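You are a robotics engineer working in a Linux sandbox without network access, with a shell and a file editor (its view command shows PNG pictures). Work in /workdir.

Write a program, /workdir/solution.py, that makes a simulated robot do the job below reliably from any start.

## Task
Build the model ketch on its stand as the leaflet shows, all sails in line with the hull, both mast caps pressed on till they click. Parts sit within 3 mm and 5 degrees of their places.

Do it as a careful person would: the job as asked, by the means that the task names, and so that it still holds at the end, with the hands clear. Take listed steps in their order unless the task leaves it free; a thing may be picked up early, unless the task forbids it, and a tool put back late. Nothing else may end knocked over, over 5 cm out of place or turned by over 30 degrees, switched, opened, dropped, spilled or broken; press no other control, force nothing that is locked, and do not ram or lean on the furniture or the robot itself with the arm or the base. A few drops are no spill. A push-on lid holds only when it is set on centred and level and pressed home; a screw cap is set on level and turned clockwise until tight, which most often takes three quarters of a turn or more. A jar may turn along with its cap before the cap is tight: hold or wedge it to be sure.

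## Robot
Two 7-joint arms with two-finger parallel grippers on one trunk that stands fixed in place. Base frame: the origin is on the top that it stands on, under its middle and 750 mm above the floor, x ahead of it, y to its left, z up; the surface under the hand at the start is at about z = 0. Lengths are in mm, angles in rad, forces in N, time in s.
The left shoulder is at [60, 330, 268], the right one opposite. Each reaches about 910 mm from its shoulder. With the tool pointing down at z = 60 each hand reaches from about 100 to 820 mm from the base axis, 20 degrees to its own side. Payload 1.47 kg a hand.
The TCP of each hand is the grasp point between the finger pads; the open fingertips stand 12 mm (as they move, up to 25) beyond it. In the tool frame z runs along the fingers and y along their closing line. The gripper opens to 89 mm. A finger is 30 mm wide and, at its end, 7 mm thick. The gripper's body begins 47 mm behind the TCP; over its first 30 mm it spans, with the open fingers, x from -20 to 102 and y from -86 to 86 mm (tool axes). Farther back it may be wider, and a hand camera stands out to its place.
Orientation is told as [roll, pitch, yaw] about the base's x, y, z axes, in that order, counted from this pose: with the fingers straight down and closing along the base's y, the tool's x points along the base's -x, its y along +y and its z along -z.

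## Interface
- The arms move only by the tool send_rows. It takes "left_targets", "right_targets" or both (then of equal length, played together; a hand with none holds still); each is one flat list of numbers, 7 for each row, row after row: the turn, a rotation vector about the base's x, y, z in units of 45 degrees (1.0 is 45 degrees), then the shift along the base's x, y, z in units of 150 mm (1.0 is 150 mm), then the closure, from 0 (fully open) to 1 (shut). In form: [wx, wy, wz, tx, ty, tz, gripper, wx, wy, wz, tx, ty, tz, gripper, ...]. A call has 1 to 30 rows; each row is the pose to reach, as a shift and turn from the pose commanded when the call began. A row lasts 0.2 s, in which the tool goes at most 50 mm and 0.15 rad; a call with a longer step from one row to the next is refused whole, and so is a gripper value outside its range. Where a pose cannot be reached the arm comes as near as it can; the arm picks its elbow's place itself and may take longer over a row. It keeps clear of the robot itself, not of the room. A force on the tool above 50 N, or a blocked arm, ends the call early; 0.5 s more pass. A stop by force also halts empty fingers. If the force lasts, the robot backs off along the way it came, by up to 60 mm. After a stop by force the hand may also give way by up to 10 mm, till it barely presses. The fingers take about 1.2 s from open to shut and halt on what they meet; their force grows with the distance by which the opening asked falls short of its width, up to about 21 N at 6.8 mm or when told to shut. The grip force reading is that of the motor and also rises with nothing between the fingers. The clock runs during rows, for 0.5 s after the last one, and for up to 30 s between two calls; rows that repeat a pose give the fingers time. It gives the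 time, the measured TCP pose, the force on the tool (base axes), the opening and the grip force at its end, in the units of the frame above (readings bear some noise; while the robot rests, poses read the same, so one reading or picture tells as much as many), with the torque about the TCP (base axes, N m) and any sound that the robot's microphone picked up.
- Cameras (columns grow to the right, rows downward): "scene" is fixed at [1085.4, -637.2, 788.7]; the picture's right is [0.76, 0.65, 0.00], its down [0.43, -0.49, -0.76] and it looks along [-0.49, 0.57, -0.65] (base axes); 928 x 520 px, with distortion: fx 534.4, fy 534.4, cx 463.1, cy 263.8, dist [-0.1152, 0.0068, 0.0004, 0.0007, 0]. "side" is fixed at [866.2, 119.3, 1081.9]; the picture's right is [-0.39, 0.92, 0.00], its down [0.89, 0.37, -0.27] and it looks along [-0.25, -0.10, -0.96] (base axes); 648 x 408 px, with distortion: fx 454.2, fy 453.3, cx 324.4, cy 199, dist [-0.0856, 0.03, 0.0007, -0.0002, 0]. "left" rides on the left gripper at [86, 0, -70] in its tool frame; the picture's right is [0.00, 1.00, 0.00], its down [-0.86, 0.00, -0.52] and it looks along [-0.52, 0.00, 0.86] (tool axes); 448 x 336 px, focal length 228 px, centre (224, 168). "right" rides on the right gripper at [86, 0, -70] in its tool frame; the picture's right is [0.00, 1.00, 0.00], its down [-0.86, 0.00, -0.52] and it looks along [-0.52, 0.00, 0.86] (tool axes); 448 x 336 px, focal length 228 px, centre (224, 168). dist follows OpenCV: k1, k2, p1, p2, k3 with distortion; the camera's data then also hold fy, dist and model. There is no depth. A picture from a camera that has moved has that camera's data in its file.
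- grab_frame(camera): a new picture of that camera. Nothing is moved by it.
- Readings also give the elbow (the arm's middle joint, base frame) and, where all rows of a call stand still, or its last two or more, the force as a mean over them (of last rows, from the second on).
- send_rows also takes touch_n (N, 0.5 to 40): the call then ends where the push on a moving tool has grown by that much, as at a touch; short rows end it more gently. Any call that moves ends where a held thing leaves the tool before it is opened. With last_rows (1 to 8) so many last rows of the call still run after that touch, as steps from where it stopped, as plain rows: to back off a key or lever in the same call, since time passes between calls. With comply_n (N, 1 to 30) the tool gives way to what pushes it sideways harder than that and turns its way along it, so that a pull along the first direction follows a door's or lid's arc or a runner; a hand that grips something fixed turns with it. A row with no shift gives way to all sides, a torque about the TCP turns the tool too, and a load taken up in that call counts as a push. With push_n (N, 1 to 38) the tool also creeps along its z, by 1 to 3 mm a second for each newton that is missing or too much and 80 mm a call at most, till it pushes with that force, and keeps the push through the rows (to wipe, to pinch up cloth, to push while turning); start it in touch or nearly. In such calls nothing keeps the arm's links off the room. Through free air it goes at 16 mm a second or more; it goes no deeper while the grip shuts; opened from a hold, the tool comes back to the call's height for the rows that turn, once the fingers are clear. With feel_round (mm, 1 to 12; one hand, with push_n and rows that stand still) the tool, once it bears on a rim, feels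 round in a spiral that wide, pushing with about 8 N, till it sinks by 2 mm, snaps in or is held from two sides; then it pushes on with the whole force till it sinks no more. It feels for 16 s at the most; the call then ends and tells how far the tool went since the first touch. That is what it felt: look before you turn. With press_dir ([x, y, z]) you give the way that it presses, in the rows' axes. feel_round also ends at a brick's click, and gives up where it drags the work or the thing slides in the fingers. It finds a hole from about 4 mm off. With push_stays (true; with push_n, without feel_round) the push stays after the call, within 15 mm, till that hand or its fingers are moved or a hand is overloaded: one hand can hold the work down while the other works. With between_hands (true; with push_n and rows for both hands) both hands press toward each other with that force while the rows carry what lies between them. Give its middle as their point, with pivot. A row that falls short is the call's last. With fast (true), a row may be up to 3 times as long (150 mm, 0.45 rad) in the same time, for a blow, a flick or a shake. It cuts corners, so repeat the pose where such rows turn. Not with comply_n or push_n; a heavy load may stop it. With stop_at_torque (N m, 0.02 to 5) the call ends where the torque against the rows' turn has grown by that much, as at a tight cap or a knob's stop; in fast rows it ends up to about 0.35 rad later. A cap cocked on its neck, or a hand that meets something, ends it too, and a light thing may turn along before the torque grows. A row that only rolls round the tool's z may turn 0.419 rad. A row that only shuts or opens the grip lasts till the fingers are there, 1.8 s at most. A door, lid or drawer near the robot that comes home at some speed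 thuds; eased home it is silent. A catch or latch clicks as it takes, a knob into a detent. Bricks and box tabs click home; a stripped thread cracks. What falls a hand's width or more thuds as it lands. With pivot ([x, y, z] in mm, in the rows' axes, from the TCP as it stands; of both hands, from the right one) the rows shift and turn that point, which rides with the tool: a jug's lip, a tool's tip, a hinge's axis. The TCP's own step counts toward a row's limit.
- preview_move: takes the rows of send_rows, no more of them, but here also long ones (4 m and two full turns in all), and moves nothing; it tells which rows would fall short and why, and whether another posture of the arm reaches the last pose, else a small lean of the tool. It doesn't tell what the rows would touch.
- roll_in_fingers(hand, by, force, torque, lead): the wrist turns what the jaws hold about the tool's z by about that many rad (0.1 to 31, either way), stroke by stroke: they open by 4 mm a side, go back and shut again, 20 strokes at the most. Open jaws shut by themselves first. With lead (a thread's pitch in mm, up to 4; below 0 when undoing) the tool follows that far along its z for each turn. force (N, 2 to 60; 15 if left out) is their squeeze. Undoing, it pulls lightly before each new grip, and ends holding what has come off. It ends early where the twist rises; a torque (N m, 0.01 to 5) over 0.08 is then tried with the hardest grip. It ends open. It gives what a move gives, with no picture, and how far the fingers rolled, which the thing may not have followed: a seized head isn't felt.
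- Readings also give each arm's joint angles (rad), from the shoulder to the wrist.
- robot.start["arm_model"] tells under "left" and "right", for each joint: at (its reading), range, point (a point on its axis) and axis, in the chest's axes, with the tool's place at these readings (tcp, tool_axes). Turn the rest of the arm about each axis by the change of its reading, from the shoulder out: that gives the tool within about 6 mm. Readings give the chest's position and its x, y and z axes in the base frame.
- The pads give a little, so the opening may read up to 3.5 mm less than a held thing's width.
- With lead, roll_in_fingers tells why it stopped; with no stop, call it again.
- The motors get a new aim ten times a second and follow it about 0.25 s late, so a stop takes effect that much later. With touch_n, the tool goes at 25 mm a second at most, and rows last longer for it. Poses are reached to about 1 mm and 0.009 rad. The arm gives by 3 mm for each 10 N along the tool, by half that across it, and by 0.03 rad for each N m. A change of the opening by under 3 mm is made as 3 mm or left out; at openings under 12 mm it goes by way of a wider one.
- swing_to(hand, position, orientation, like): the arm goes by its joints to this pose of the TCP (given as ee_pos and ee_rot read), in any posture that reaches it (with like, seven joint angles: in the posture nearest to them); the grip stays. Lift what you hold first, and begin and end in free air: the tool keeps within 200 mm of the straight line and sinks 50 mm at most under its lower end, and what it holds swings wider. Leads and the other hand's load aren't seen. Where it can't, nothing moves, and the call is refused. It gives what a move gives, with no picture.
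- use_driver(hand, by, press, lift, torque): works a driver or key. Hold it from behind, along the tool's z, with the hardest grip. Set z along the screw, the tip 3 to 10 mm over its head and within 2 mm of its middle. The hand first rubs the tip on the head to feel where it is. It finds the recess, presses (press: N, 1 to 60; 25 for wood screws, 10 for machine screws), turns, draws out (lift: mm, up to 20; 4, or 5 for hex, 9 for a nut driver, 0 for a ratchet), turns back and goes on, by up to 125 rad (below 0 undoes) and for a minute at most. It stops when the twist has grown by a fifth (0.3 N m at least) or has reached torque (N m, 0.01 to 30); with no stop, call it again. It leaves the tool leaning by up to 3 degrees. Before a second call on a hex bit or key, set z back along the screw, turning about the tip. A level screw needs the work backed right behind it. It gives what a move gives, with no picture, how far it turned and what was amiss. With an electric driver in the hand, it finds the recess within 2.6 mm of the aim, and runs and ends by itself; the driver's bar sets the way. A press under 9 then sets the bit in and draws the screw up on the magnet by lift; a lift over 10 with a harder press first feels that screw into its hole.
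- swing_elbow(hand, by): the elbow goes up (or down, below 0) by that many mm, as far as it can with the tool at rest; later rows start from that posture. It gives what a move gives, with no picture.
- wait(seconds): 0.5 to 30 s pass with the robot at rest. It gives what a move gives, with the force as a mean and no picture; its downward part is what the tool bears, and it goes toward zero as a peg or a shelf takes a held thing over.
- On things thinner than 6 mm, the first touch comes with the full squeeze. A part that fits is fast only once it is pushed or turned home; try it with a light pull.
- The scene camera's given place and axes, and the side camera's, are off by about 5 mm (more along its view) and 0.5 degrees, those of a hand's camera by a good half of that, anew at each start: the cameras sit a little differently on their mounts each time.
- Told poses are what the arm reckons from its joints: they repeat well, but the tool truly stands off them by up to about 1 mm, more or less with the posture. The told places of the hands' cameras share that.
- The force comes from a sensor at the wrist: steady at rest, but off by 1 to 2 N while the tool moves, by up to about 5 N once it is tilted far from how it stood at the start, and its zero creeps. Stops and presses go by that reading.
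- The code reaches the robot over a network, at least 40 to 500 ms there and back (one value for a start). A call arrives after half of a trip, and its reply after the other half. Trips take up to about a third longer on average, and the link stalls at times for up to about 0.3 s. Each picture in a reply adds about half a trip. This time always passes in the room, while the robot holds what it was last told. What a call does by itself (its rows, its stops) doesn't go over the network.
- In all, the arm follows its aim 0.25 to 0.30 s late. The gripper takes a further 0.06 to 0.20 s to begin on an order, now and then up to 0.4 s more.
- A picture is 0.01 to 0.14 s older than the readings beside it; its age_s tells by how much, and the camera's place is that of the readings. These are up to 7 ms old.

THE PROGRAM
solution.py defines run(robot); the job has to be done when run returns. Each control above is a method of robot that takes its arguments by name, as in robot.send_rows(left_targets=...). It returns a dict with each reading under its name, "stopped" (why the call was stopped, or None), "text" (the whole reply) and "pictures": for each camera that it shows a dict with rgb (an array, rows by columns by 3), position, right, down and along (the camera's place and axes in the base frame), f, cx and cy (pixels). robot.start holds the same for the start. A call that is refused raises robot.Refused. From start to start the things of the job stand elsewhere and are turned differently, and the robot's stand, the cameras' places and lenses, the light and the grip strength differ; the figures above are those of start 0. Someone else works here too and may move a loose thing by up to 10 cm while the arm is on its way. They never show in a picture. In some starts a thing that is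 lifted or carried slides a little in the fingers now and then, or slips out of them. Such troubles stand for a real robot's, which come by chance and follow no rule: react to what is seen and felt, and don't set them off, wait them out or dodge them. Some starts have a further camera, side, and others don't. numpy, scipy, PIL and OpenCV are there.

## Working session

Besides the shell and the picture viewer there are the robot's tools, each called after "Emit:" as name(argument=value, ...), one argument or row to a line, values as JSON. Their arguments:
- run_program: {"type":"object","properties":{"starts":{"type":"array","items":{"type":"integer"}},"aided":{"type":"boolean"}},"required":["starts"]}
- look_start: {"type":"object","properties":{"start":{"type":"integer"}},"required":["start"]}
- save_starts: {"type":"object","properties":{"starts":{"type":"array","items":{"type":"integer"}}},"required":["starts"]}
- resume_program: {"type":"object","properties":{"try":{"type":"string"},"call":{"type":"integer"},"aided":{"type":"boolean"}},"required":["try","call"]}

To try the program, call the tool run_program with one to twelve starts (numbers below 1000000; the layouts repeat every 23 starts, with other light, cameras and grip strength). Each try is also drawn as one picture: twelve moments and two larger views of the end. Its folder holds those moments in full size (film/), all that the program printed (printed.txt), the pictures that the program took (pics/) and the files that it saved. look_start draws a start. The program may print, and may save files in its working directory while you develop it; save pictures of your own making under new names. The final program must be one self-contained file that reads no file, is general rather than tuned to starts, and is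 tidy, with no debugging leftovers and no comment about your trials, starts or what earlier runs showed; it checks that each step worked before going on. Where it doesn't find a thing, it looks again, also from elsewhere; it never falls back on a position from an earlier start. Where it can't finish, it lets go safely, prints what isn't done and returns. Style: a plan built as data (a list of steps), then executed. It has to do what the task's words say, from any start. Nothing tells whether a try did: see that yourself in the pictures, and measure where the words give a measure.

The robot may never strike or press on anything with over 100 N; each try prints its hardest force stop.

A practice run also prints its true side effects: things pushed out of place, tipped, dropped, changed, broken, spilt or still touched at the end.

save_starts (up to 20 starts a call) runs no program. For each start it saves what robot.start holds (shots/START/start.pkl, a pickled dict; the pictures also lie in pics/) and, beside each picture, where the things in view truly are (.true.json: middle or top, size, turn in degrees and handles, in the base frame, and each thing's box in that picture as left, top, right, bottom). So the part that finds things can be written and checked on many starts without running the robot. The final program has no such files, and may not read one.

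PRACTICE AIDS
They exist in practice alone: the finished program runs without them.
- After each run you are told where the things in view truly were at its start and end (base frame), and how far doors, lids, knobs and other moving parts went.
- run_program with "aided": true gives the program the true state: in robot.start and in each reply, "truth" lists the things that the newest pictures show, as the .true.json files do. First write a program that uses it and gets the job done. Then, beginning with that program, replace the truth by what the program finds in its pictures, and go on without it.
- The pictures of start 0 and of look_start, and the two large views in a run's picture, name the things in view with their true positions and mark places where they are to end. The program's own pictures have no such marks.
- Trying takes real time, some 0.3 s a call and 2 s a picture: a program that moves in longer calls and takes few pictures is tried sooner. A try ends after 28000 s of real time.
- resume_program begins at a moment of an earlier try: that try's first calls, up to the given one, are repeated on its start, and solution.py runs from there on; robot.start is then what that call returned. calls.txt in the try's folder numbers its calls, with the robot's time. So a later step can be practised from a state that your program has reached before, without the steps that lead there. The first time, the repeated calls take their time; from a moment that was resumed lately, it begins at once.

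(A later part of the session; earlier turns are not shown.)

```bash
cd /workdir; for s in 0 6 8; do echo "== $s"; grep -n -E "HEARD|STOPPED|SETBACK|reach in|error mizzen cap" runs/028_start$s/log.txt | tail -n 32 | cut -c1-150 | head -16; grep -A1 -B3 -m1 "HEARD snap" runs/028_start$s/log.txt | cut -c1-150; done; grep -h HEARD runs/028*/log.txt | awk '{print $6,$7,$8}' | sort | uniq -c
```

```text
== 0
363:[1394 t1848 c1173 v209]     error mizzen cap [ 0.5 -0.7  0. ] 0.3 [   0.4    0.2 -180. ]
365:[1394 t1848 c1173 v209]     reach in right 0.1 tilt 15
384:[1429 t1888 c1201 v209]    HEARD snap
404:[1468 t1925 c1232 v212]     error mizzen cap [ 2.7 -0.   0. ] 0.1 [1.0e-01 0.0e+00 1.8e+02]
405:[1468 t1925 c1232 v212] SETBACK the mizzen cap did not click home
408:[1489 t1967 c1256 v216]     error mizzen cap [ 2.5 -0.1  0. ] 0.6 [  -0.6    0.8 -179.9]
421:[1582 t2039 c1296 v223]    HEARD thud, thud
423:[1588 t2051 c1305 v225] SETBACK the mizzen cap does not sit right
434:[1667 t2191 c1390 v241]    HEARD thud
447:[1698 t2226 c1419 v246]     error mizzen cap [4.1 1.9 0. ] 0.5 [ 0.3  0.4 -3.1]
448:[1698 t2226 c1419 v246] SETBACK the mizzen cap does not sit right
451:[1718 t2269 c1443 v250]     error mizzen cap [3.5 1.8 0. ] 3.2 [0.6 3.1 0.1]
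486:[1838 t2375 c1511 v259] SETBACK the mizzen cap does not sit right
487:[1843 t2385 c1515 v259]    STOPPED stopped in row 8 (right hand): the force on the tool passed its limit at 67 N (the reading
488:[1843 t2385 c1515 v259] SETBACK stopped on the way: stopped in row 8 (right hand): the force on the tool passed its limit at 67 N (the readings ar
489:[1849 t2389 c1517 v259]    STOPPED stopped in row 4 (right hand): the force on the tool passed its limit at 50 N (the reading
[1424 t1884 c1198 v209]       press [ 2.6  3.2 -3.3] push [  0.3   2.5 -12.3] None
[1426 t1885 c1199 v209]       press [ 2.8  3.1 -3.5] push [  0.2   2.7 -13.6] None
[1427 t1887 c1200 v209]       press [ 2.8  3.1 -3.5] push [  0.2   2.7 -13.4] None
[1429 t1888 c1201 v209]    HEARD snap
[1429 t1888 c1201 v209]       press [ 3.1  3.9 -4. ] push [  0.7   2.9 -14.5] snap
== 6
381:[1396 t1689 c1232 v215]     error mizzen cap [-0.8 -0.3  0. ] 0.2 [ 0.2  0.1 75. ]
383:[1396 t1689 c1232 v215]     reach in right 0.1 tilt 15
401:[1424 t1716 c1256 v215]    HEARD snap
422:[1459 t1749 c1289 v218]     error mizzen cap [ 0.2 -0.3  0. ] 0.6 [-0.5 -0.4 75. ]
423:[1459 t1749 c1289 v218] SETBACK the mizzen cap did not click home
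425:[1470 t1771 c1303 v220]     reach in right 0.1 tilt 15
463:[1540 t1847 c1366 v223]     error mizzen cap [ 0.5 -0.4  0. ] 0.6 [-0.5 -0.2 75. ]
464:[1540 t1847 c1366 v223] SETBACK the mizzen cap did not click home
466:[1550 t1869 c1380 v225]     reach in right 0.1 tilt 15
504:[1613 t1944 c1443 v228]     error mizzen cap [ 0.6 -0.9 -0. ] 0.6 [-0.6  0.2 75. ]
505:[1613 t1944 c1443 v228] SETBACK the mizzen cap did not click home
507:[1623 t1967 c1457 v230]     reach in right 0.1 tilt 15
545:[1683 t2039 c1517 v233]     error mizzen cap [ 0.5 -0.9 -0.1] 0.1 [-0.   0.1 74.9]
546:[1683 t2039 c1517 v233] SETBACK the mizzen cap did not click home
548:[1694 t2060 c1531 v235]     reach in right 0.1 tilt 15
586:[1760 t2134 c1593 v238]     error mizzen cap [ 1.  -0.5 -0.5] 0.5 [-0.5  0.2 75.1]
[1420 t1713 c1253 v215]       press [ 2.4  2.5 -3. ] push [  0.1   2.7 -12.6] None
[1422 t1714 c1254 v215]       press [ 2.3  2.5 -3. ] push [  0.2   2.6 -12.6] None
[1423 t1715 c1255 v215]       press [ 3.4  2.6 -3.4] push [  0.2   2.9 -14. ] None
[1424 t1716 c1256 v215]    HEARD snap
[1424 t1716 c1256 v215]       press [ 2.9  3.6 -3.9] push [  0.    2.6 -14.1] snap
== 8
134:[691 t618 c411 v71] SETBACK the fingers met something beside the cask
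364:[1381 t1574 c1156 v205]     error mizzen cap [-0.   0.8  0. ] 0.2 [0.2 0.2 0. ]
366:[1381 t1574 c1156 v205]     reach in right 0.1 tilt 15
385:[1413 t1610 c1182 v205]    HEARD snap
405:[1446 t1642 c1214 v208]     error mizzen cap [ 1.1  0.7 -0. ] 0.6 [-0.4  0.4 -0. ]
406:[1446 t1642 c1214 v208] SETBACK the mizzen cap did not click home
408:[1458 t1664 c1228 v210]     reach in right 0.1 tilt 15
446:[1529 t1737 c1289 v213]     error mizzen cap [ 1.1 -0.5 -0.3] 0.3 [-0.3  0.1 -0. ]
447:[1529 t1737 c1289 v213] SETBACK the mizzen cap did not click home
449:[1541 t1759 c1303 v215]     reach in right 0.1 tilt 15
487:[1608 t1833 c1365 v218]     error mizzen cap [ 1.4 -0.6 -0.3] 0.4 [ 0.3  0.3 -0.1]
488:[1608 t1833 c1365 v218] SETBACK the mizzen cap did not click home
490:[1619 t1856 c1379 v220]     reach in right 0.1 tilt 15
528:[1683 t1932 c1442 v223]     error mizzen cap [ 1.8  0.5 -0. ] 0.5 [-0.5 -0.   0. ]
529:[1683 t1932 c1442 v223] SETBACK the mizzen cap did not click home
531:[1693 t1954 c1456 v225]     reach in right 0.1 tilt 15
[1409 t1607 c1179 v205]       press [ 2.4  2.5 -3.2] push [ -0.2   2.4 -11.9] None
[1410 t1608 c1180 v205]       press [ 2.8  2.9 -3.3] push [ -0.1   3.1 -13.4] None
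[1411 t1609 c1181 v205]       press [ 2.8  2.9 -3.4] push [ -0.1   2.9 -13.3] None
[1413 t1610 c1182 v205]    HEARD snap
[1413 t1610 c1182 v205]       press [ 2.6  3.5 -4.4] push [ -0.3   3.1 -14.1] snap
      4 snap  
      2 thud  
      1 thud, thud 
```

```bash
cd /workdir; cat dev/p5_arm.py; cat dev/p2_parts.py
```

```text
# ---------------------------------------------------------------- the arms

UPPER_ARM, FOREARM, FOREARM_KINK, WRIST_OFFSET, HAND_LENGTH = 297.7, 351.3, np.radians(12.75), 76.0, 246.8
FULL_OPENING = 88.8
BACK_OFF = 60.0


class Setback(Exception):
    """Something did not go as planned; it may be worth another try."""


def dot(u, v):
    return (u * v).sum(-1, keepdims=True)


class Posture:
    """How an arm with its elbow up stands at tool poses (one, or an array of them)."""

    def __init__(self, shoulder, poses):
        axis = poses[..., :3, 2]
        self.shoulder = shoulder
        self.hub = poses[..., :3, 3] - HAND_LENGTH * axis
        forearm = unit(self.hub - shoulder) * (1, 1, 0)
        for _ in range(6):
            out = unit(forearm - axis * dot(forearm, axis))
            self.wrist = self.hub - WRIST_OFFSET * out
            ahead = unit(self.wrist - shoulder)
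            span = dot(self.wrist - shoulder, ahead)
            up = unit(EZ - ahead * ahead[..., 2:])
            along = (UPPER_ARM ** 2 - FOREARM ** 2 + span ** 2) / (2 * span)
            self.elbow = shoulder + ahead * along + up * np.sqrt((UPPER_ARM ** 2 - along ** 2).clip(0))
            chord = unit(self.wrist - self.elbow)
            forearm = chord * np.cos(FOREARM_KINK) + unit(chord * dot(up, chord) - up) * np.sin(FOREARM_KINK)
        self.span = span[..., 0]
        self.bend = np.degrees(np.arccos(dot(forearm, axis).clip(-1, 1)))[..., 0]
        x = poses[..., :3, 0]
        self.wind = np.degrees(np.arctan2(dot(np.cross(out, x), axis), dot(out, x)))[..., 0]
        self.roll = np.degrees(np.arccos(dot(unit(np.cross(forearm, axis)), np.cross(up, ahead)).clip(-1, 1)))[..., 0]

    def possible(self, slack=0):
        return ((self.span < 636 + slack) & (self.span > 230 - slack) & (self.bend > 18 - slack) & (self.bend < 160 + slack)
                & (self.roll < 95 + slack))

    @property
    def strain(self):
        """A cost that grows toward the arm's limits, and is infinite beyond them."""
        cost = ((self.span - 590).clip(0) / 25) ** 2 + ((np.abs(self.wind) - 125).clip(0) / 20) ** 2
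        cost += ((40 - self.bend).clip(0) / 15) ** 2 + (self.roll / 60) ** 2
        return np.where(self.possible() & (np.abs(self.wind) < 162), cost, np.inf)


def closure_for(opening):
    return float(np.clip(1 - opening / FULL_OPENING, 0, 1))


class Arm:
    """One arm with its gripper and its camera."""

    def __init__(self, robot, side):
        self.robot, self.side = robot, side
        joint = robot.start["arm_model"][side]["point"][0]
        self.shoulder = np.asarray(robot.start["chest position"]) + joint
        self.offset = np.zeros(3)  # what its told places lack
        self.read(robot.start)
        self.aim = self.pose  # the pose last commanded, from which rows count
        self.closure = closure_for(self.opening)
        self.mount = Body(inv(self.pose) @ camera_pose(robot.start["pictures"][side]))
        self.first_view = self.view(robot.start["pictures"][side])
        self.held = None
        self.source = None  # the pose on the tray that the held part came from, the shift that took it out, and its support there
        self.hold = None  # the held part's pose and a view of it, as last made sure of

    def read(self, reply):
        def reading(name):
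            return np.asarray(reply[f"{self.side}_{name}"], float)

        self.pose = shift(*reading("ee_pos") + self.offset)
        self.pose[:3, :3] = Rotation.from_euler("xyz", reading("ee_rot")).as_matrix()
        self.pose = self.pose @ TOOL_DOWN
        self.opening, self.force = float(reading("opening")), reading("ft_force")
        self.joints = reading("joint angles")
        self.wind = np.degrees(self.joints[6]) * (1 if self.side == "right" else -1)
        self.elbow, self.reply = reading("elbow"), reply

    def send(self, poses, **options):
        """Plays up to 30 poses as rows. Tells why they were stopped, if they were."""
        rows = [[*rotvec(pose @ inv(self.aim)) * 4 / np.pi, *(pose - self.aim)[:3, 3] / 150, self.closure] for pose in poses]
        try:
            self.read(self.robot.send_rows(**{f"{self.side}_targets": np.ravel(rows).tolist()}, **options))
        except self.robot.Refused as refusal:
            raise Setback(f"a move was refused: {refusal}") from refusal
        astray = self.reply["stopped"] or max(gap(poses[-1], self.pose)) > 2.5
        self.aim = self.pose if astray else between(poses[-1], self.pose, 0.2)
        if self.held and ("left the tool" in (self.reply["stopped"] or "") or self.opening < 1):
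            raise Setback(f"the {self.let_loose().name} slipped out")
        return self.reply["stopped"]

    def let_loose(self):
        """Notes that the held part is on its own again, and gives it."""
        part, self.held = self.held, None
        part.pose, part.carrier = self.pose @ part.pose, None
        return part

    def play(self, poses, **options):
        for start in range(0, len(poses), 30):
            stopped = self.send(poses[start:start + 30], **options)
            if stopped:
                return stopped
        return None

    def follow(self, waypoints, step=40.0, **options):
        """Goes through poses on straight lines."""
        poses, last = [], self.aim
        for pose in waypoints:
            distance, degrees = gap(last, pose)
            count = int(max(distance / step, degrees / 7.5)) + 1
            poses += [between(last, pose, (k + 1) / count) for k in range(count)]
            last = pose
        return self.play(poses, **options)

    def travel(self, poses):
        """Plays a long way in pieces, and keeps the elbow up between them, since it tends to drift."""
        for start in range(0, len(poses), 8):
            sag = Posture(self.shoulder, self.pose).elbow[2] - self.elbow[2]
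            if sag > 6:
                with suppress(self.robot.Refused):
                    self.read(self.robot.swing_elbow(hand=self.side, by=sag + 20))
            stopped = self.follow(poses[start:start + 8])
            if stopped:
                return stopped
        return None

    def grip(self, opening):
        self.closure = closure_for(opening)
        self.send([self.aim])

    def back_off(self):
        """Draws the hand back along its fingers, as far as the arm can."""
        poses = stack(lambda back: self.aim @ shift(z=-back), np.linspace(15, BACK_OFF, 4))
        self.follow(list(itertools.takewhile(lambda pose: Posture(self.shoulder, pose).possible(8), poses)))

    def settle(self):
        self.send([self.aim] * 2)

    def view(self, picture):
        return View(picture, self.mount, self.pose, self.side, self.opening)

    def look(self):
        self.settle()
        return self.view(self.robot.grab_frame(camera=self.side)["pictures"][self.side])


# ---------------------------------------------------------------- the hand

def finger_tip(opening):
    """How far the fingertips stand beyond the TCP."""
    return np.sqrt(55.0 ** 2 - (opening / 2 - 8.9) ** 2) - 30.0


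def finger_poses(opening):
    return [turn(EZ, a) @ shift(0, opening / 2, finger_tip(opening)) for a in (0, 180)]


PAD = [(-13, -1.7), (13, -1.7), (14.3, -3), (14.3, -36), (13, -37.2), (-13, -37.2), (-14.3, -36), (-14.3, -3)]
FINGER = Shape(Solid([[(x, y, z) for x, z in PAD] for y in (0.1, 2.1)], creased=False),
               box(-15.4, 15.4, 2.5, -39, -1.9, None, 4.6, creased=False), box(-7.9, 7.9, 3.4, -48, -11.9, None, 10.5, creased=False),
               Solid([[(x, y, z) for y, z in ((4, -40), (14, -37), (51, -59), (43, -85), (0, -85))] for x in (-18, 18)],
                     drawn=False))
FINGER_BULK = Shape(box(-15.5, 15.5, 3.5, -45, 0, None, 3.5), *FINGER.solids[2:])
PALM = Shape(Solid([rectangle(-24, 24, -50, 50, -45), rectangle(-38, 38, -50, 50, -150)]),
             lathe(0, [(-292, 38), (-150, 38)], None), box(-53, -26, 17, -114, -76, None), box(-10, 10, 10, -177, -155, None, -46),
             plate([(72, -80), (94, -60), (108, -84), (86, -101)], 15, None),
             plate([(36, -115), (78, -86), (86, -96), (36, -128)], 6, None), spacing=20)


# ---------------------------------------------------------------- the kit (x to the bow, z up, as built)

@dataclass
class Pinch:
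    """Where the pads may bear on a part, and how wide it is there."""
    point: tuple
    width: float
    across: tuple = (0, 1, 0)
    cost: float = 0.0


@dataclass(eq=False)
class Kind:
    """What is known of a part."""
    shape: Shape
    pinches: list = ()
    symmetry: int = 1  # how many turns about its z leave it the same
    entry: float = 0.0  # how far it travels from first meeting its seat till it is home
    way: tuple = (0, 0, -1)  # the direction of that travel
    berth: tuple = (0, 0, 0)  # by how much it is kept to one side till that travel begins
    holder: np.ndarray = None  # its pose in the tray's holder, if it comes in one
    draw: float = 0.0  # how far it has to be drawn up to be clear of that holder
    skews: tuple = (0,)  # by how many degrees the jaws may sit askew on it
    firm: float = 2.5  # the push (N) at which it counts as stopped
    snap: float = 0.0  # the last of its travel, for which it has to be pressed
    play: float = 4.5  # the degrees by which it may seem turned in its seat
    pivot: tuple = None  # the point about which it can lean or turn in its seat
    sheet: tuple = None  # where it is held to trim it, if it turns freely about its z
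    rests: tuple = ()  # the sides that it may lie on, if not all that it can be told apart

    @property
    def large(self):
        return self.shape.radius > 40

    @property
    def swivels(self):
        return self.sheet is not None


def waterline(stern, bow, beam, transom, stem, z):
    u = np.linspace(-1, 1, 21)
    half = np.where(u < 0, beam - (beam - transom) * np.abs(u) ** 2.25, beam - (beam - stem) * np.abs(u) ** 2.6)
    side = np.c_[np.interp(u, (-1, 1), (stern, bow)), -half, np.full(21, z)]
    return np.r_[side, side[::-1] * (1, -1, 1)]


def lens(length, width, z):
    u = np.linspace(-1, 1, 13)
    side = np.c_[u * length, -0.3 - width * (1 - np.abs(u) ** 2.28), np.full(13, z)]
    return np.r_[side, side[::-1] * (1, -1, 1)]


def mast(height):
    shape = Shape(lathe(0, [(0, 1.7), (4, 3.85), (height - 24, 3.85)], "orange"),
                  lathe(0, [(height - 24, 3.85), (height - 4, 3.85), (height, 1.7)], "white"))
    return shape, [Pinch((0, 0, height - 20), 7.7), Pinch((0, 0, height - 50), 7.7, cost=0.5)]


def spar(start, end, radius):
    start, end = (np.array([x, 0, z]) for x, z in (start, end))
    return lathe(0, [(0, radius), (np.linalg.norm(end - start), radius)], "orange", pose=shift(*start) @ align(EZ, end - start))


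def sail(height, sheet, colour):
    spars = [spar(*sheet[:2], 1.9), spar(*sheet[2:], 2.4)] if len(sheet) == 4 else []
    shape = Shape(lathe(0, [(0, 6.8), (height, 6.8)], colour), mark(circle(0, 0, height, 4.3)), mark(circle(0, 0, 0, 4.3)[::-1]),
                  plate(sheet, 1.6, colour), *spars)
    return shape, [Pinch((0, 0, height - 12), 13.6), Pinch((0, 0, height - 30), 13.6, cost=0.3)]


def hollow(x, y):
    return mark(rectangle(-x, x, -y, y, 0)[::-1])


def hull_pinches(z, width):
    return [Pinch((x, 0, z), width, cost=abs(x) / 30) for x in (0, -30, 25)]


ROUND = 24
LYING = turn(EY, 90)
RED_TOP = (-142, 154, 27, 11.9, 0.4)
RED_HULL = Shape(
    Solid([waterline(-125, 115, 9, 4, 0.4, 0), waterline(-137, 148, 23.5, 10, 0.4, 15), waterline(*RED_TOP, 25)],
          "red", drawn=False),
    mark(waterline(*RED_TOP, 25)), *[lathe(x, [(25, 4), (33.6, 4), (35, 2.5)], "brass") for x in (-70, 60)], spacing=3)
BLUE_HULL = Shape(
    Solid([waterline(*RED_TOP, -22), waterline(-155.3, 163.6, 29.2, 16.9, 2.2, 0)], "deck"),
    box(-148.5, -137.5, 5.5, 0, 12.5, "brass"), mark(rectangle(-147.3, -138.7, -4.3, 4.3, 12.5)),
    *[lathe(x, [(0, 7.8), (24, 7.8)], "brass") for x in (-95, 50)], *[mark(circle(x, 0, 24, 5.5)) for x in (-95, 50)],
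    box(-76, -48, 11, 0, 4, "teak"), lathe(-29, [(0, 2.9), (8.4, 2.9)], "teak"), box(1, 25, 5, 0, 4, "teak"),
    box(69, 83, 7, 0, 4, "teak"), box(93.4, 112.6, 4.1, 0, 15.4, "brass"), box(116, 120, 6, 0, 10.3, "brass"),
    box(128, 152, 6.5, 0, 10.4, "brass"), spacing=2.5)
RUDDER = Shape(
    box(-3, 3, 3, 0, 14.6, "orange"), box(-25.4, 7.7, 5.8, 14.6, 26, "white"),
    lathe(0, [(7.7, 2.1), (30.6, 2.1)], "orange", pose=shift(z=23.1) @ LYING),
    plate([(-23, 14.6), (-34.7, -24.2), (-32.8, -41), (-11.7, -41), (-11.7, 14.6)], 2, "tan"))
BOWSPRIT = Shape(
    Solid([apply(LYING, rectangle(-w, w, -w, w, z)) for z, w in ((0, 2.7), (2, 4), (61, 4))], "orange"),
    lathe(0, [(61, 3.8), (79, 3)], "orange", pose=LYING), lathe(0, [(79, 3), (94.5, 2.5)], "white", pose=LYING))
CABIN = Shape(box(-18.3, 18.3, 15.4, 0, 19.4, "teak"), lathe(0, [(19.4, 3.2), (28, 3.2)], "brass"), hollow(14.8, 11.8))
HATCH = Shape(Solid([rectangle(-w, w, -w, w, z) for z, w in ((0, 10.9), (11.8, 10.9), (14, 9.8))], "green"), hollow(7.8, 7.8))
DINGHY = Shape(Solid([lens(26.8, 11.3, 0), lens(26.3, 11.4, 7.8), lens(23.7, 8.25, 13.5), lens(20.5, 0.4, 17.3)], "yellow"),
               hollow(12.8, 5.8))
CASK = Shape(lathe(0, [(0, 7.8), (6, 8), (14, 8), (19.9, 7.15)], "oak"), mark(circle(0, 0, 0, 3.7)[::-1]))
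BUOY = Shape(lathe(0, [(4.2 * (1 - np.cos(a)), 7.7 + 4.2 * np.sin(a)) for a in np.linspace(0, np.pi, 7)], "buoy"),
             mark(circle(0, 0, 5, 3.7)))
DOME, DOME_RADIUS = (0, 0, 11.5), 7.45
CAP = Shape(lathe(0, [(0, DOME_RADIUS), *[(DOME[2] + DOME_RADIUS * np.sin(a), DOME_RADIUS * np.cos(a)) for a in np.radians((0, 27, 54, 78))]], "brass"),
            mark(circle(0, 0, 0, 5.8)[::-1]))
FORESAIL = Shape(box(-8, 8, 1.5, 0, 21, "canvas"), plate([(-39.4, 23), (99.5, 17), (-39.3, 151.1)], 1.5, "canvas"))

KINDS = {
    "red hull": Kind(RED_HULL, hull_pinches(22, 54), entry=12, skews=(0, -8, 8, -16, 16, -24, 24)),
    "blue hull": Kind(BLUE_HULL, hull_pinches(-3, 57.8), entry=10, skews=(0, -8, 8, -16, 16, -24, 24)),
    "rudder": Kind(RUDDER, [Pinch((-8, 0, 21), 11.8)], entry=12.5, berth=(-7, 0, 0),
                   holder=shift(-335, -100, 45), draw=15, firm=0.9),
    "bowsprit": Kind(BOWSPRIT, [Pinch((54, 0, 1), 8)], entry=32, way=(-1, 0, 0), holder=shift(277, -100, 14), rests=(-EZ,)),
    "cask": Kind(CASK, [Pinch((0, 0, 12), 16.1), Pinch((0, 0, 16), 16.1, cost=1), Pinch((0, 0, 10), 20, EZ, 2)], ROUND, entry=8.4),
    "cabin": Kind(CABIN, [Pinch((0, 0, 11), 30.8), Pinch((0, 0, 11), 36.6, EX, 1)], 2, entry=5),
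    "dinghy": Kind(DINGHY, [Pinch((0, 0, 7), 23.8), Pinch((0, 0, 6), 53, EX, 2)], 2, entry=5),
    "hatch": Kind(HATCH, [Pinch((0, 0, 8), 22.1)], 4, entry=5),
    "lifebuoy": Kind(BUOY, [Pinch((0, 0, 4.2), 23.8)], ROUND, entry=9, play=12, rests=(-EZ,)),
    "short mast": Kind(*mast(120), ROUND, entry=24, holder=shift(-380, -25, 0), draw=24, pivot=(0, 0, 12)),
    "long mast": Kind(*mast(196), ROUND, entry=24, holder=shift(410, -25, 0), draw=24, pivot=(0, 0, 12)),
    "small sail": Kind(*sail(80, [(-6, 12.7), (-83.1, 14), (-56.5, 104.6), (-6, 77.4)], "tan"), entry=96,
                       holder=shift(-245, 5, 0), draw=80, pivot=(0, 0, 40), sheet=(-52, 0, 92)),
    "large sail": Kind(*sail(94, [(-6, 13.5), (-127, 16), (-89.8, 130.3), (-6, 90.8)], "tan"), entry=172,
                       holder=shift(-220, 90, 0), draw=94, pivot=(0, 0, 40), sheet=(-78, 0, 118)),
    "topsail": Kind(*sail(63, [(-6, 3.3), (-84.1, 41), (-6, 62)], "canvas"), entry=78,
                    holder=shift(410, 90, 0), draw=63, pivot=(0, 0, 40), sheet=(-70, 0, 34)),
    "foresail": Kind(FORESAIL, [Pinch((x, 0, z), 3) for x, z in ((15, 80), (35, 60), (-5, 100))], entry=16,
                     holder=shift(270, 10, 0), draw=16),
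    "mizzen cap": Kind(CAP, [Pinch((0, 0, 7), 15.1), Pinch((0, 0, 9.5), 19, EZ, 4)], ROUND, entry=12, snap=2.5, play=12),
}
KINDS["main cap"] = KINDS["mizzen cap"]

TINTS = {  # brightness, redness and yellowness, as logarithms and counted from the board's grey
    "red hull": (-0.2, 0.7, 0.4), "blue hull": (-0.16, 0.19, 0.38), "rudder": (-0.1, 0.2, 0.22), "bowsprit": (-0.18, 0.32, 0.64),
    "cask": (-0.34, 0.22, 0.37), "cabin": (-0.3, 0.19, 0.17), "dinghy": (-0.15, 0.18, 1.02), "hatch": (-0.42, -0.42, 0.04),
    "lifebuoy": (-0.13, 0.42, 0.42), "short mast": (-0.15, 0.28, 0.55), "long mast": (-0.15, 0.28, 0.6),
    "small sail": (-0.65, 0.55, 0.68), "large sail": (-0.65, 0.55, 0.68), "topsail": (0, 0.07, 0.17), "foresail": (0, 0.07, 0.17),
    "main cap": (-0.42, 0.2, 0.7),
}
for name, tint in TINTS.items():
    KINDS[name].tint = np.array(tint)

BOARD_HEIGHT = 11.0
BOARD = Shape(box(-405, 435, 170, -BOARD_HEIGHT, 0, "grey", -50), spacing=8)
STAND = Shape(box(-99.5, 99.5, 39.6, 0, 17.3, "slate"),
              *[lathe(x, [(17.3, 9.6), (30, 7.7)], "brass") for x in (-45, 45)],
              *[lathe(x, [(30, 3.4), (40.5, 3.4), (42, 2.2)], "brass") for x in (-45, 45)], spacing=3)
TRAY = Shape(*BOARD.solids, *STAND.solids, spacing=6)
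HOLDERS = Shape(
    *[lathe(x, [(0, 13), (24, 13)], "teak", -25) for x in (-380, 410)], box(-342.8, -327.2, 7.6, 0, 57, "teak", -100),
    box(256.7, 283.3, 7.4, 0, 16, "teak", 10), *[box(x - 3, x + 3, 11, 0, 10, "teak", -100) for x in (291, 335)],
    *[lathe(x, [(0, 3.8), (height, 3.8)], "teak", y, drawn=False)
      for x, y, height in ((-245, 5, 60), (-220, 90, 60), (410, 90, 50))])
LEANING = turn(EY, 63.2)
LEAFLET = Shape(Solid([apply(LEANING, rectangle(-303, 0, -210.4, 210.4, z)) for z in (-3, 0)], "white"),
                *[mark(apply(LEANING, rectangle(-98.5 - 87.6 * row, -10.9 - 87.6 * row, 100 * column, 100 * column + 100, 0.1)))
                  for row in range(3) for column in range(-2, 2) if (row + column) % 2], spacing=8)
```

```bash
cd /workdir/dev; cat t23.py; cat t24.py; cat show.py; python t23.py ../runs/028_start3 206 212 'mast cap,short mast,blue upper hull,red lower hull' 2>&1 | cut -c1-200 | head -40
```

```text
from devlib import *
L,V=load_meta(sys.argv[1])
for k in range(int(sys.argv[2]),int(sys.argv[3])):
    t=L[k]['truth'];print(k,L[k]['side'],L[k]['tool'][:3,3].round(0),*['%s %s %s %s|'%(n[:6],t[n]['centre'],t[n]['yaw'],t[n]['tilt']) for n in sys.argv[4].split(',')])
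from devlib import *
C=pickle.load(open('../runs/%s/calls.pkl'%sys.argv[1],'rb'));side=sys.argv[2]
for k in range(int(sys.argv[3]),int(sys.argv[4])):
    n,o,r=C[k]
    if side+'_ee_pos' in r: print(k+1,n[:5],o if n=='send_rows' else '',r[side+'_ee_pos'],np.degrees(r[side+'_ee_rot']).round(0),r[side+'_ft_force'],r[side+'_opening'],(r['stopped'] or '')[:150])
"show.py RUN 'v1,v2' 'names' [scale w h lines]"
from devlib import *
SH={'stand':STAND,'board':BOARD,'holders':HOLDERS,'leaflet':LEAFLET,**{n:k.shape for n,k in KINDS.items()}}
def bodies_at(L,k):
    return {n:Body(p,SH[n],n,c) for n,(p,c,*_) in L[k]['state']['bodies'].items() if p is not None}
if __name__=='__main__':
    L,V=load_meta(sys.argv[1]);ks=eval('['+sys.argv[2]+']');names=sys.argv[3].split(',')
    a=[float(x) for x in sys.argv[4:]]+[None]*5;sc=a[0] or 3;w=int(a[1] or 150);h=int(a[2] or 130);mode=a[3] if a[3] is not None else 2
    ims=[];lab=[]
    for k in ks:
        k,j=k if isinstance(k,tuple) else (k,k)
        B=bodies_at(L,j);bs=[B[n] for n in names if n in B and B[n].carrier in (None,V[k].side)]
        for lines in {2:(False,True),1:(True,),0:(False,)}[mode]:
            ims.append(overlay(V[k],bs,fingers_of(V[k]),sc,(w,h),1.25,lines));lab.append(k)
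    tile(ims,int(a[4] or max(1,1800//(w*sc))),'/workdir/v/a.png',1,lab)
206 right [ 548. -287.  259.] mast c [550.0, -263.0, 205.0] -171.0 1| short  [551.0, -261.0, 147.0] 90.0 1| blue u [550.0, -160.0, 88.0] 90.0 0| red lo [550.0, -160.0, 58.0] 90.0 0|
207 right [ 555. -264.  233.] mast c [555.0, -256.0, 201.0] -171.0 3| short  [553.0, -259.0, 144.0] 90.0 3| blue u [551.0, -161.0, 90.0] 90.0 3| red lo [550.0, -160.0, 60.0] 90.0 3|
208 right [ 542. -241.  259.] mast c [551.0, -262.0, 204.0] -171.0 1| short  [551.0, -260.0, 147.0] 89.0 1| blue u [550.0, -159.0, 88.0] 90.0 0| red lo [550.0, -159.0, 58.0] 90.0 0|
209 right [ 548. -271.  263.] mast c [551.0, -262.0, 204.0] -171.0 1| short  [551.0, -260.0, 147.0] 89.0 1| blue u [550.0, -159.0, 88.0] 90.0 0| red lo [550.0, -159.0, 58.0] 90.0 0|
210 right [ 612. -163.  144.] mast c [551.0, -262.0, 204.0] -171.0 1| short  [551.0, -260.0, 147.0] 89.0 1| blue u [550.0, -159.0, 88.0] 90.0 0| red lo [550.0, -159.0, 58.0] 90.0 0|
211 right [ 453. -112.  191.] mast c [551.0, -262.0, 204.0] -171.0 1| short  [551.0, -260.0, 147.0] 89.0 1| blue u [550.0, -159.0, 88.0] 90.0 0| red lo [550.0, -159.0, 58.0] 90.0 0|
```

```bash
cd /workdir/dev; python t23.py 028_start0 208 216 'mast cap,short mast,blue upper hull,small sail' 2>&1 | cut -c1-200;  python t23.py 028_start8 204 210 'mast cap,short mast,blue upper hull,small sail' 2>&1 | cut -c1-200; sed -n 355,364p ../runs/028_start0/log.txt | cut -c1-200;  sed -n 400,410p ../runs/028_start0/log.txt | cut -c1-200
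```

```text
208 right [ 521. -198.  240.] mast c [500.0, -163.0, 205.0] -102.0 1| short  [500.0, -162.0, 147.0] 90.0 1| blue u [500.0, -60.0, 88.0] 90.0 0| small  [500.0, -200.0, 162.0] 91.0 2|
209 right [ 507. -165.  233.] mast c [507.0, -157.0, 201.0] -102.0 4| short  [504.0, -160.0, 143.0] 90.0 4| blue u [501.0, -61.0, 90.0] 90.0 3| small  [507.0, -197.0, 162.0] 92.0 3|
210 right [ 500. -133.  250.] mast c [500.0, -161.0, 204.0] -102.0 1| short  [500.0, -160.0, 147.0] 90.0 1| blue u [500.0, -59.0, 88.0] 90.0 0| small  [501.0, -198.0, 162.0] 92.0 2|
211 right [ 486. -172.  256.] mast c [500.0, -161.0, 204.0] -102.0 1| short  [500.0, -160.0, 147.0] 90.0 1| blue u [500.0, -59.0, 88.0] 90.0 0| small  [501.0, -198.0, 162.0] 92.0 2|
212 right [552. -65. 140.] mast c [500.0, -161.0, 204.0] -102.0 1| short  [500.0, -160.0, 147.0] 90.0 1| blue u [500.0, -59.0, 88.0] 90.0 0| small  [501.0, -198.0, 162.0] 92.0 2|
213 right [399. -64. 187.] mast c [500.0, -161.0, 204.0] -102.0 1| short  [500.0, -160.0, 147.0] 90.0 1| blue u [500.0, -59.0, 88.0] 90.0 0| small  [501.0, -198.0, 162.0] 92.0 2|
214 right [ 520. -196.  241.] mast c [500.0, -161.0, 204.0] -102.0 1| short  [500.0, -160.0, 147.0] 90.0 1| blue u [500.0, -59.0, 88.0] 90.0 0| small  [501.0, -198.0, 162.0] 92.0 2|
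215 right [ 503. -162.  259.] mast c [500.0, -161.0, 204.0] -102.0 1| short  [500.0, -160.0, 147.0] 90.0 1| blue u [500.0, -59.0, 88.0] 90.0 0| small  [501.0, -198.0, 162.0] 92.0 2|
204 right [ 455. -226.  254.] mast c [450.0, -213.0, 205.0] -65.0 1| short  [450.0, -212.0, 147.0] 97.0 1| blue u [450.0, -110.0, 88.0] 90.0 0| small  [451.0, -250.0, 162.0] 91.0 2|
205 right [ 455. -216.  234.] mast c [456.0, -208.0, 200.0] -66.0 4| short  [454.0, -211.0, 143.0] 97.0 3| blue u [451.0, -112.0, 91.0] 90.0 4| small  [456.0, -249.0, 162.0] 93.0 3|
206 right [ 439. -189.  249.] mast c [450.0, -212.0, 204.0] -66.0 1| short  [450.0, -210.0, 147.0] 98.0 1| blue u [450.0, -109.0, 88.0] 90.0 0| small  [450.0, -249.0, 162.0] 91.0 2|
207 right [ 447. -227.  254.] mast c [450.0, -212.0, 204.0] -66.0 1| short  [450.0, -210.0, 147.0] 98.0 1| blue u [450.0, -109.0, 88.0] 90.0 0| small  [450.0, -249.0, 162.0] 91.0 2|
208 right [ 505. -113.  137.] mast c [450.0, -212.0, 204.0] -66.0 1| short  [450.0, -210.0, 147.0] 98.0 1| blue u [450.0, -109.0, 88.0] 90.0 0| small  [450.0, -249.0, 162.0] 91.0 2|
209 right [ 394. -118.  137.] mast c [450.0, -212.0, 204.0] -66.0 1| short  [450.0, -210.0, 147.0] 98.0 1| blue u [450.0, -109.0, 88.0] 90.0 0| small  [450.0, -249.0, 162.0] 91.0 2|
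[1373 t1822 c1152 v206]     held [0.28 0.59] gain [0.02 0.  ]  opening 14.7 moved [ 0.2 -0.  -0.2] [ 0.  -0.4  0. ] force [ 0.5 -0.8 -0.7]
[1373 t1822 c1152 v206]     seat 0.31 0.24 0.24  moved [-0.2  0.1  0.1] [-0.1 -0.1 -0. ]
[1376 t1825 c1155 v207]     held [0.22 0.55] gain [0.   0.02]  opening 14.7 moved [ 0.3  0.  -0. ] [-0.  -0.3 -0. ] force [ 0.5 -0.9 -0.5]
[1376 t1825 c1155 v207]     seat 0.31 0.13 0.14  moved [-0.  -0.   0.1] [ 0. -0. -0.]
[1385 t1836 c1164 v207]       left -0.7 against 1.2 across [0.1 0.  0. ] aside [0. 0. 0.] None
[1386 t1837 c1165 v207]       left -1.2 against 4.2 across [ 0.2 -0.2 -0. ] aside [0. 0. 0.] None
[1386 t1837 c1165 v207]     fed True short -1.2 rel [-0.  -1.   1.3]
[1394 t1848 c1173 v209]   examined mizzen cap seat 2 views 0.48 (0.51) at [ 500.1 -163.2  204.4] hd -89.7 tilt 2.6 TRUE [500.0, -163.0, 205.0] -102.0 1
[1394 t1848 c1173 v209]     error mizzen cap [ 0.5 -0.7  0. ] 0.3 [   0.4    0.2 -180. ]
[1394 t1848 c1173 v209] == press mizzen cap
[1457 t1907 c1219 v210]       ease [ 2.2  6.5 -3.2] push [  0.2   2.1 -11.3]
[1458 t1908 c1220 v210]       ease [ 1.4  6.5 -2.7] push [ 0.   1.4 -8.3]
[1459 t1909 c1221 v210]       ease [ 0.5  6.8 -2.1] push [-0.1  1.1 -6.7]
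[1468 t1925 c1232 v212]   examined mizzen cap seat 2 views 0.49 (0.51) at [ 499.4 -161.   204.4] hd -89.7 tilt 2.3 TRUE [500.0, -161.0, 204.0] -102.0 1
[1468 t1925 c1232 v212]     error mizzen cap [ 2.7 -0.   0. ] 0.1 [1.0e-01 0.0e+00 1.8e+02]
[1468 t1925 c1232 v212] SETBACK the mizzen cap did not click home
[1482 t1952 c1247 v214]   review 0.42 [0.5 0.1]
[1489 t1967 c1256 v216]   examined mizzen cap seat 2 views 0.52 (0.55) at [ 499.5 -161.1  203.9] hd -89.7 tilt 2.0 TRUE [500.0, -161.0, 204.0] -102.0 1
[1489 t1967 c1256 v216]     error mizzen cap [ 2.5 -0.1  0. ] 0.6 [  -0.6    0.8 -179.9]
[1507 t1967 c1256 v216]   take mizzen cap right cost 3.0 tilt 2 grasp [ 0.  0. 25.] z [ 0.  0. -1.] x [-1.  0.  0.] open 33.1
[1516 t1992 c1261 v217]     hover 0.47 at [ 499.3 -161.3  203.9] hd -89.7 tilt 2.0 TRUE [500.0, -161.0, 204.0] -102.0 1
```

```bash
cd /workdir; cat dev/p6_plan.py
```

```text
# ---------------------------------------------------------------- planning

def ground(tray, points):
    """The height of the board or the table under points."""
    on_board = (np.abs(apply(inv(tray), points) - BOARD.middle)[..., :2] < BOARD.size[:2] / 2).all(-1)
    return tray[2, 3] - BOARD_HEIGHT * ~on_board


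@cache
def hand_corners(opening):
    return np.concatenate([PALM.corners] + [apply(pose, FINGER_BULK.corners) for pose in finger_poses(opening)])


class Room:
    """What stands in the way: the skins of bodies, the board, the table and the wall beside it."""

    def __init__(self, tray, bodies):
        self.tray = tray
        rim = apply(tray, np.concatenate([np.linspace(a, b, 280) for a, b in zip(BOARD.corners[4:], BOARD.corners[[5, 6, 7, 4]])]))
        points = np.concatenate([rim] + [apply(body.pose, body.shape.skin[0]) for body in bodies])
        self.points = points[np.argsort(points[:, 2])]
        self.tall = self.points[self.points[:, 2] > 60][::6]

    def near(self, corners):
        low, high = corners.min(0) - FAR, corners.max(0) + FAR
        points = self.points[np.searchsorted(self.points[:, 2], low[2]):]
        points = points[(points[:, 0] > low[0]) & (points[:, 0] < high[0])]
        return points[(points[:, 1] > low[1]) & (points[:, 1] < high[1]) & (points[:, 2] < high[2])]

    def bounds(self, corners):
        return min((corners[:, 2] - ground(self.tray, corners)).min(), WALL - (corners[:, 1] - self.tray[1, 3]).max())

    def clearance(self, pose, shape):
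        corners = apply(pose, shape.corners)
        return min(self.bounds(corners), shape.distance(apply(inv(pose), self.near(corners))))

    def hand_clearance(self, tool, opening):
        corners = apply(tool, hand_corners(opening))
        return min(self.bounds(corners), hand_distance(apply(inv(tool), self.near(corners)), opening))

    def arm_clearance(self, shoulder, tools):
        posture = Posture(shoulder, tools)
        least = FAR
        joints = (np.broadcast_to(shoulder, posture.hub.shape), posture.elbow, posture.wrist, posture.hub)
        for starts, ends, radius in zip(joints, joints[1:], (60, 52, 42)):
            for a, b in zip(starts, ends):
                least = min(least, self.line_clearance(a, b, radius))
        return least

    def line_clearance(self, a, b, radius):
        """How near tall things come to a rod between two points."""
        points = self.tall[np.searchsorted(self.tall[:, 2], min(a[2], b[2]) - radius - FAR):] - a
        along = (points @ (b - a) / ((b - a) @ (b - a))).clip(0, 1)
        return np.linalg.norm(points - along[:, None] * (b - a), axis=1).min(initial=FAR + radius) - radius


def hand_distance(points, opening):
    """How near points, given in the tool's frame, come to the hand. The palm is given a wider berth."""
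    folded = points[np.abs(points[:, 0]) < 18 + FAR]
    folded[:, 1] = np.abs(folded[:, 1])
    least = FINGER_BULK.distance(folded - (0, opening / 2, finger_tip(opening)))
    return least if least < 0 else min(least, PALM.distance(points) - 2)


def leg(shoulder, start, end, wind):
    """Poses on a straight line, with the last joint turning evenly so that it never passes its stop."""
    winds = Posture(shoulder, np.array([start, end])).wind
    winds[0] += 360 * np.round((wind - winds[0]) / 360)
    lean = align(start[:3, 2], end[:3, 2])
    count = int(max(gap(start, end)[0] / 18, abs(winds[1] - winds[0]) / 3.5, gap(start, end)[1] / 3.5)) + 1
    shares = np.arange(1, count + 1) / count
    poses = np.array([turn(rotvec(lean) * s) @ start for s in shares])
    poses[:, :3, 3] = start[:3, 3] + (end[:3, 3] - start[:3, 3]) * shares[:, None]
    rolls = winds[0] + (winds[1] - winds[0]) * shares - Posture(shoulder, poses).wind
    return [pose @ turn(EZ, roll) for pose, roll in zip(poses, rolls)], winds[1]


def route(arm, goal, room, opening):
    """A free way for the hand and what it holds, as a list of legs; None if there is none."""
    def clearance(pose):
        load = room.clearance(pose @ arm.held.pose, arm.held.shape) if arm.held else FAR
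        return min(load, room.hand_clearance(pose, opening))

    def raised(pose, height):
        pose = shift(z=max(0, height - pose[2, 3])) @ pose
        inward = unit((arm.shoulder - pose[:3, 3]) * (1, 1, 0))
        for _ in range(15):
            if Posture(arm.shoulder, pose).span < 632:
                break
            pose = shift(*10 * inward) @ pose
        return pose

    def detours():
        yield []
        for height in range(int(min(arm.pose[2, 3], goal[2, 3])) + 40, 520, 40):
            yield [raised(arm.pose, height), raised(goal, height)]
        dice = np.random.default_rng(0)
        for _ in range(150):
            height, aside = dice.uniform(200, 480), dice.normal(0, 60, (2, 3)) * (1, 1, 0)
            yield [raised(shift(*move) @ pose, height) for move, pose in zip(aside, (arm.pose, goal))]

    ends = [(arm.pose, clearance(arm.pose)), (goal, max(1, clearance(goal)))]
    links = min(5, room.arm_clearance(arm.shoulder, np.array([arm.pose, goal]))) - 1
    for vias in detours():
        legs, last, wind = [], arm.pose, arm.wind
        for stop in [*vias, goal]:
            if max(gap(last, stop)) > 0.01 or stop is goal:
                poses, wind = leg(arm.shoulder, last, stop, wind)
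                legs.append(poses)
                last = stop
        poses = np.concatenate(legs)
        if not Posture(arm.shoulder, poses[2:]).possible(8).all() or room.arm_clearance(arm.shoulder, poses[::2]) < links:
            continue
        if all(clearance(pose) >= min(15, *(c - 1 + 0.2 * max(0, gap(pose, end)[0] - 50) for end, c in ends)) for pose in poses):
            return legs
    return None


def stack(function, values):
    return np.array([function(value) for value in values])


@cache
def likes_of(kind):
    """The turns that leave a part the same."""
    return stack(lambda k: turn(EZ, 360 * k / kind.symmetry), range(kind.symmetry))


def mismatch(kind, a, b):
    """The degrees by which two poses of a part differ, apart from turns that leave it the same."""
    return angle(a[:3, 2], b[:3, 2]) if kind.symmetry == ROUND else min(gap(a, b @ like)[1] for like in likes_of(kind))


@cache
def grasps_of(kind):
    """Every way to hold a part: the tool's pose in the part's frame, the pinch and a cost."""
    found = []
    for pinch in kind.pinches:
        frame = shift(*pinch.point) @ align(EY, pinch.across) @ TOOL_DOWN
        for flip, lean, skew in itertools.product((0, 180), np.arange(-150, 151, 7.5), kind.skews):
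            turned = frame @ turn(EZ, flip) @ turn(EY, lean) @ turn(EX, skew)
            for bite, offset in itertools.product((16, 12, 9, 7, 5.5, 4, 3, 2.3), (0, -5, 5, -10, 10, -12.5, 12.5)):
                depth = bite + pinch.width / 2 * abs(np.sin(np.radians(skew)))
                cost = pinch.cost + abs(skew) / 3 + (offset / 8) ** 2 + (max(0, 13 - bite) / 5) ** 2 + 3 * (abs(offset) > 10) + 3 * (bite < 3)
                found.append((turned @ shift(offset, 0, depth - finger_tip(pinch.width)), pinch, cost))
    poses, pinches, costs = zip(*found)
    return np.array(poses), pinches, np.array(costs)


@cache
def fits_hand(kind, g):
    """Whether only the pads touch a part in one of its grasps."""
    grasps, pinches, _ = grasps_of(kind)
    askew = np.linalg.norm(np.cross(grasps[g][:3, 1], pinches[g].across))
    return hand_distance(apply(inv(grasps[g]), kind.shape.skin[0]), pinches[g].width + 6 + 20 * askew) >= 1


class Station:
    """One end of a transfer: what it costs an arm to hold a part at a pose, with each grasp and each like turn.

    travel: the shift that takes the part out of that place. spares: how much wider than the part the jaws may open, and the cost.
    """

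    def __init__(self, arm, room, kind, pose, travel, spares, shunned=()):
        self.arm, self.room, self.kind, self.pose, self.travel, self.spares = arm, room, kind, pose, travel, spares
        self.grasps, pinches, _ = grasps_of(kind)
        self.widths = widths = np.array([pinch.width for pinch in pinches])
        self.turns = likes_of(kind)
        self.costs = np.full((len(widths), len(self.turns)), np.inf)
        self.openings = {}
        tips = np.stack([np.c_[np.full(len(widths), x), y * widths / 2, finger_tip(widths)] for x in (-15.5, 15.5) for y in (-1, 1)], 1)
        for k, like in enumerate(self.turns):
            tools = pose @ like @ self.grasps
            tilt = np.degrees(np.arccos(-tools[:, 2, 2].clip(-1, 1)))
            good = np.flatnonzero(tilt < 70)
            corners = tips[good] @ tools[good, :3, :3].transpose(0, 2, 1) + tools[good, None, :3, 3]
            height = (corners[..., 2] - ground(room.tray, corners)).min(1)
            good = good[height >= 0.5]
            drawn = tools[good]
            drawn[:, :3, 3] += travel
            strain = np.maximum(Posture(arm.shoulder, tools[good]).strain, Posture(arm.shoulder, drawn).strain)
            self.costs[good, k] = strain + (tilt[good] / 35) ** 2
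            for other in shunned:
                self.costs[:, k] += 4 * ((tools[:, :3, :3] * other[:3, :3]).sum((1, 2)) > 2.85)

    def examine(self, g, k):
        """Adds to a cost what it lacks for want of room. Tells whether that was still to do."""
        if (g, k) in self.openings:
            return False
        tool, width = self.pose @ self.turns[k] @ self.grasps[g], self.widths[g]
        backs = [tool @ shift(z=-back) for back in (0, 15, 35, BACK_OFF)]
        draws = [shift(*self.travel * s) @ tool for s in np.linspace(0, 1, int(np.linalg.norm(self.travel) / 20) + 2)[1:]]
        draws.append(shift(z=10) @ draws[-1])
        extra, self.openings[g, k] = np.inf, None
        for spare, cost in self.spares:
            opening, least = min(FULL_OPENING, max(14, width + spare)), FAR
            for pose, jaws in [(tool, width), *[(p, opening) for p in backs], *[(p, width) for p in draws]]:
                least = min(least, self.room.hand_clearance(pose, jaws))
                if least < 0.5:
                    break
            cost += (max(0, 6 - least) / 3.3) ** 2
            if least >= 0.5 and cost < extra:
                extra, self.openings[g, k] = cost, opening
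        if extra < np.inf:
            poses = np.array(backs + draws)
            links = self.room.arm_clearance(self.arm.shoulder, poses)
            extra += ((FAR - links) / 15) ** 2 if links > 0 and Posture(self.arm.shoulder, poses).possible().all() else np.inf
            camera = draws[-1] @ self.arm.mount.pose
            extra += 2 * (self.room.line_clearance(camera[:3, 3], apply(camera, 70 * EZ), 12) < 0)
        self.costs[g, k] += extra
        return True


WALL = 740.0
TAKING, LEAVING = ((18, 0), (9, 1)), ((9, 0),)


@dataclass
class Transfer:
    """How one arm takes a part from where it is to where it is to go."""
    arm: Arm
    pinch: Pinch
    grasp: np.ndarray  # the tool in the part's frame
    first: np.ndarray  # the like pose of the part that is taken as its own, from its present one
    last: np.ndarray  # the like pose that it is brought to, from the goal
    opening: float
    cost: float


def drawing(kind, pose, distance):
    """The shift that takes a part at a pose out of its seat."""
    return -pose[:3, :3] @ kind.way * distance


def plan_transfer(takes, leaves, limit):
    """The cheapest way to bring a part from one place to another, given as a station for each arm; None if all cost too much."""
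    best = None
    for take, leave in zip(takes, leaves):
        grasps, pinches, costs = grasps_of(take.kind)
        totals = costs + take.costs.min(1) + leave.costs.min(1)
        while totals.min() < limit:
            g = totals.argmin()
            i, j = take.costs[g].argmin(), leave.costs[g].argmin()
            if not fits_hand(take.kind, g):
                totals[g] = np.inf
            elif take.examine(g, i) or leave.examine(g, j):
                totals[g] = costs[g] + take.costs[g].min() + leave.costs[g].min()
            else:
                limit = totals[g]
                best = Transfer(take.arm, pinches[g], grasps[g], take.turns[i], leave.turns[j], take.openings[g, i], limit)
    return best


def viewpoints(arm, target, distance, earlier):
    """Tool poses that aim the camera at a point, with their costs; directions taken earlier are shunned."""
    choices = list(itertools.product(range(0, 360, 30), (-15, 0, 15, 30, 45), (1, 1.3, 1.7, 2.2)))
    poses = stack(lambda c: turn(EZ, c[0]) @ turn(EY, c[1]) @ TOOL_DOWN, choices)
    cameras, scales = poses @ arm.mount.pose, np.array(choices)[:, 2]
    poses[:, :3, 3] = target - cameras[:, :3, 2] * distance * scales[:, None] - cameras[:, :3, 3]
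    posture = Posture(arm.shoulder, poses)
    costs = posture.strain + 4 * (scales - 1) + np.abs(posture.wind - arm.wind) / 150 + 3 * (1 + cameras[:, 2, 2])
    costs += np.linalg.norm(poses[:, :3, 3] - arm.pose[:3, 3], axis=1) / 300
    for eye in earlier:
        costs += 6 * (1 - np.degrees(np.arccos((cameras[:, :3, 2] @ unit(target - eye)).clip(-1, 1))) / 45).clip(0)
    return poses, costs
```

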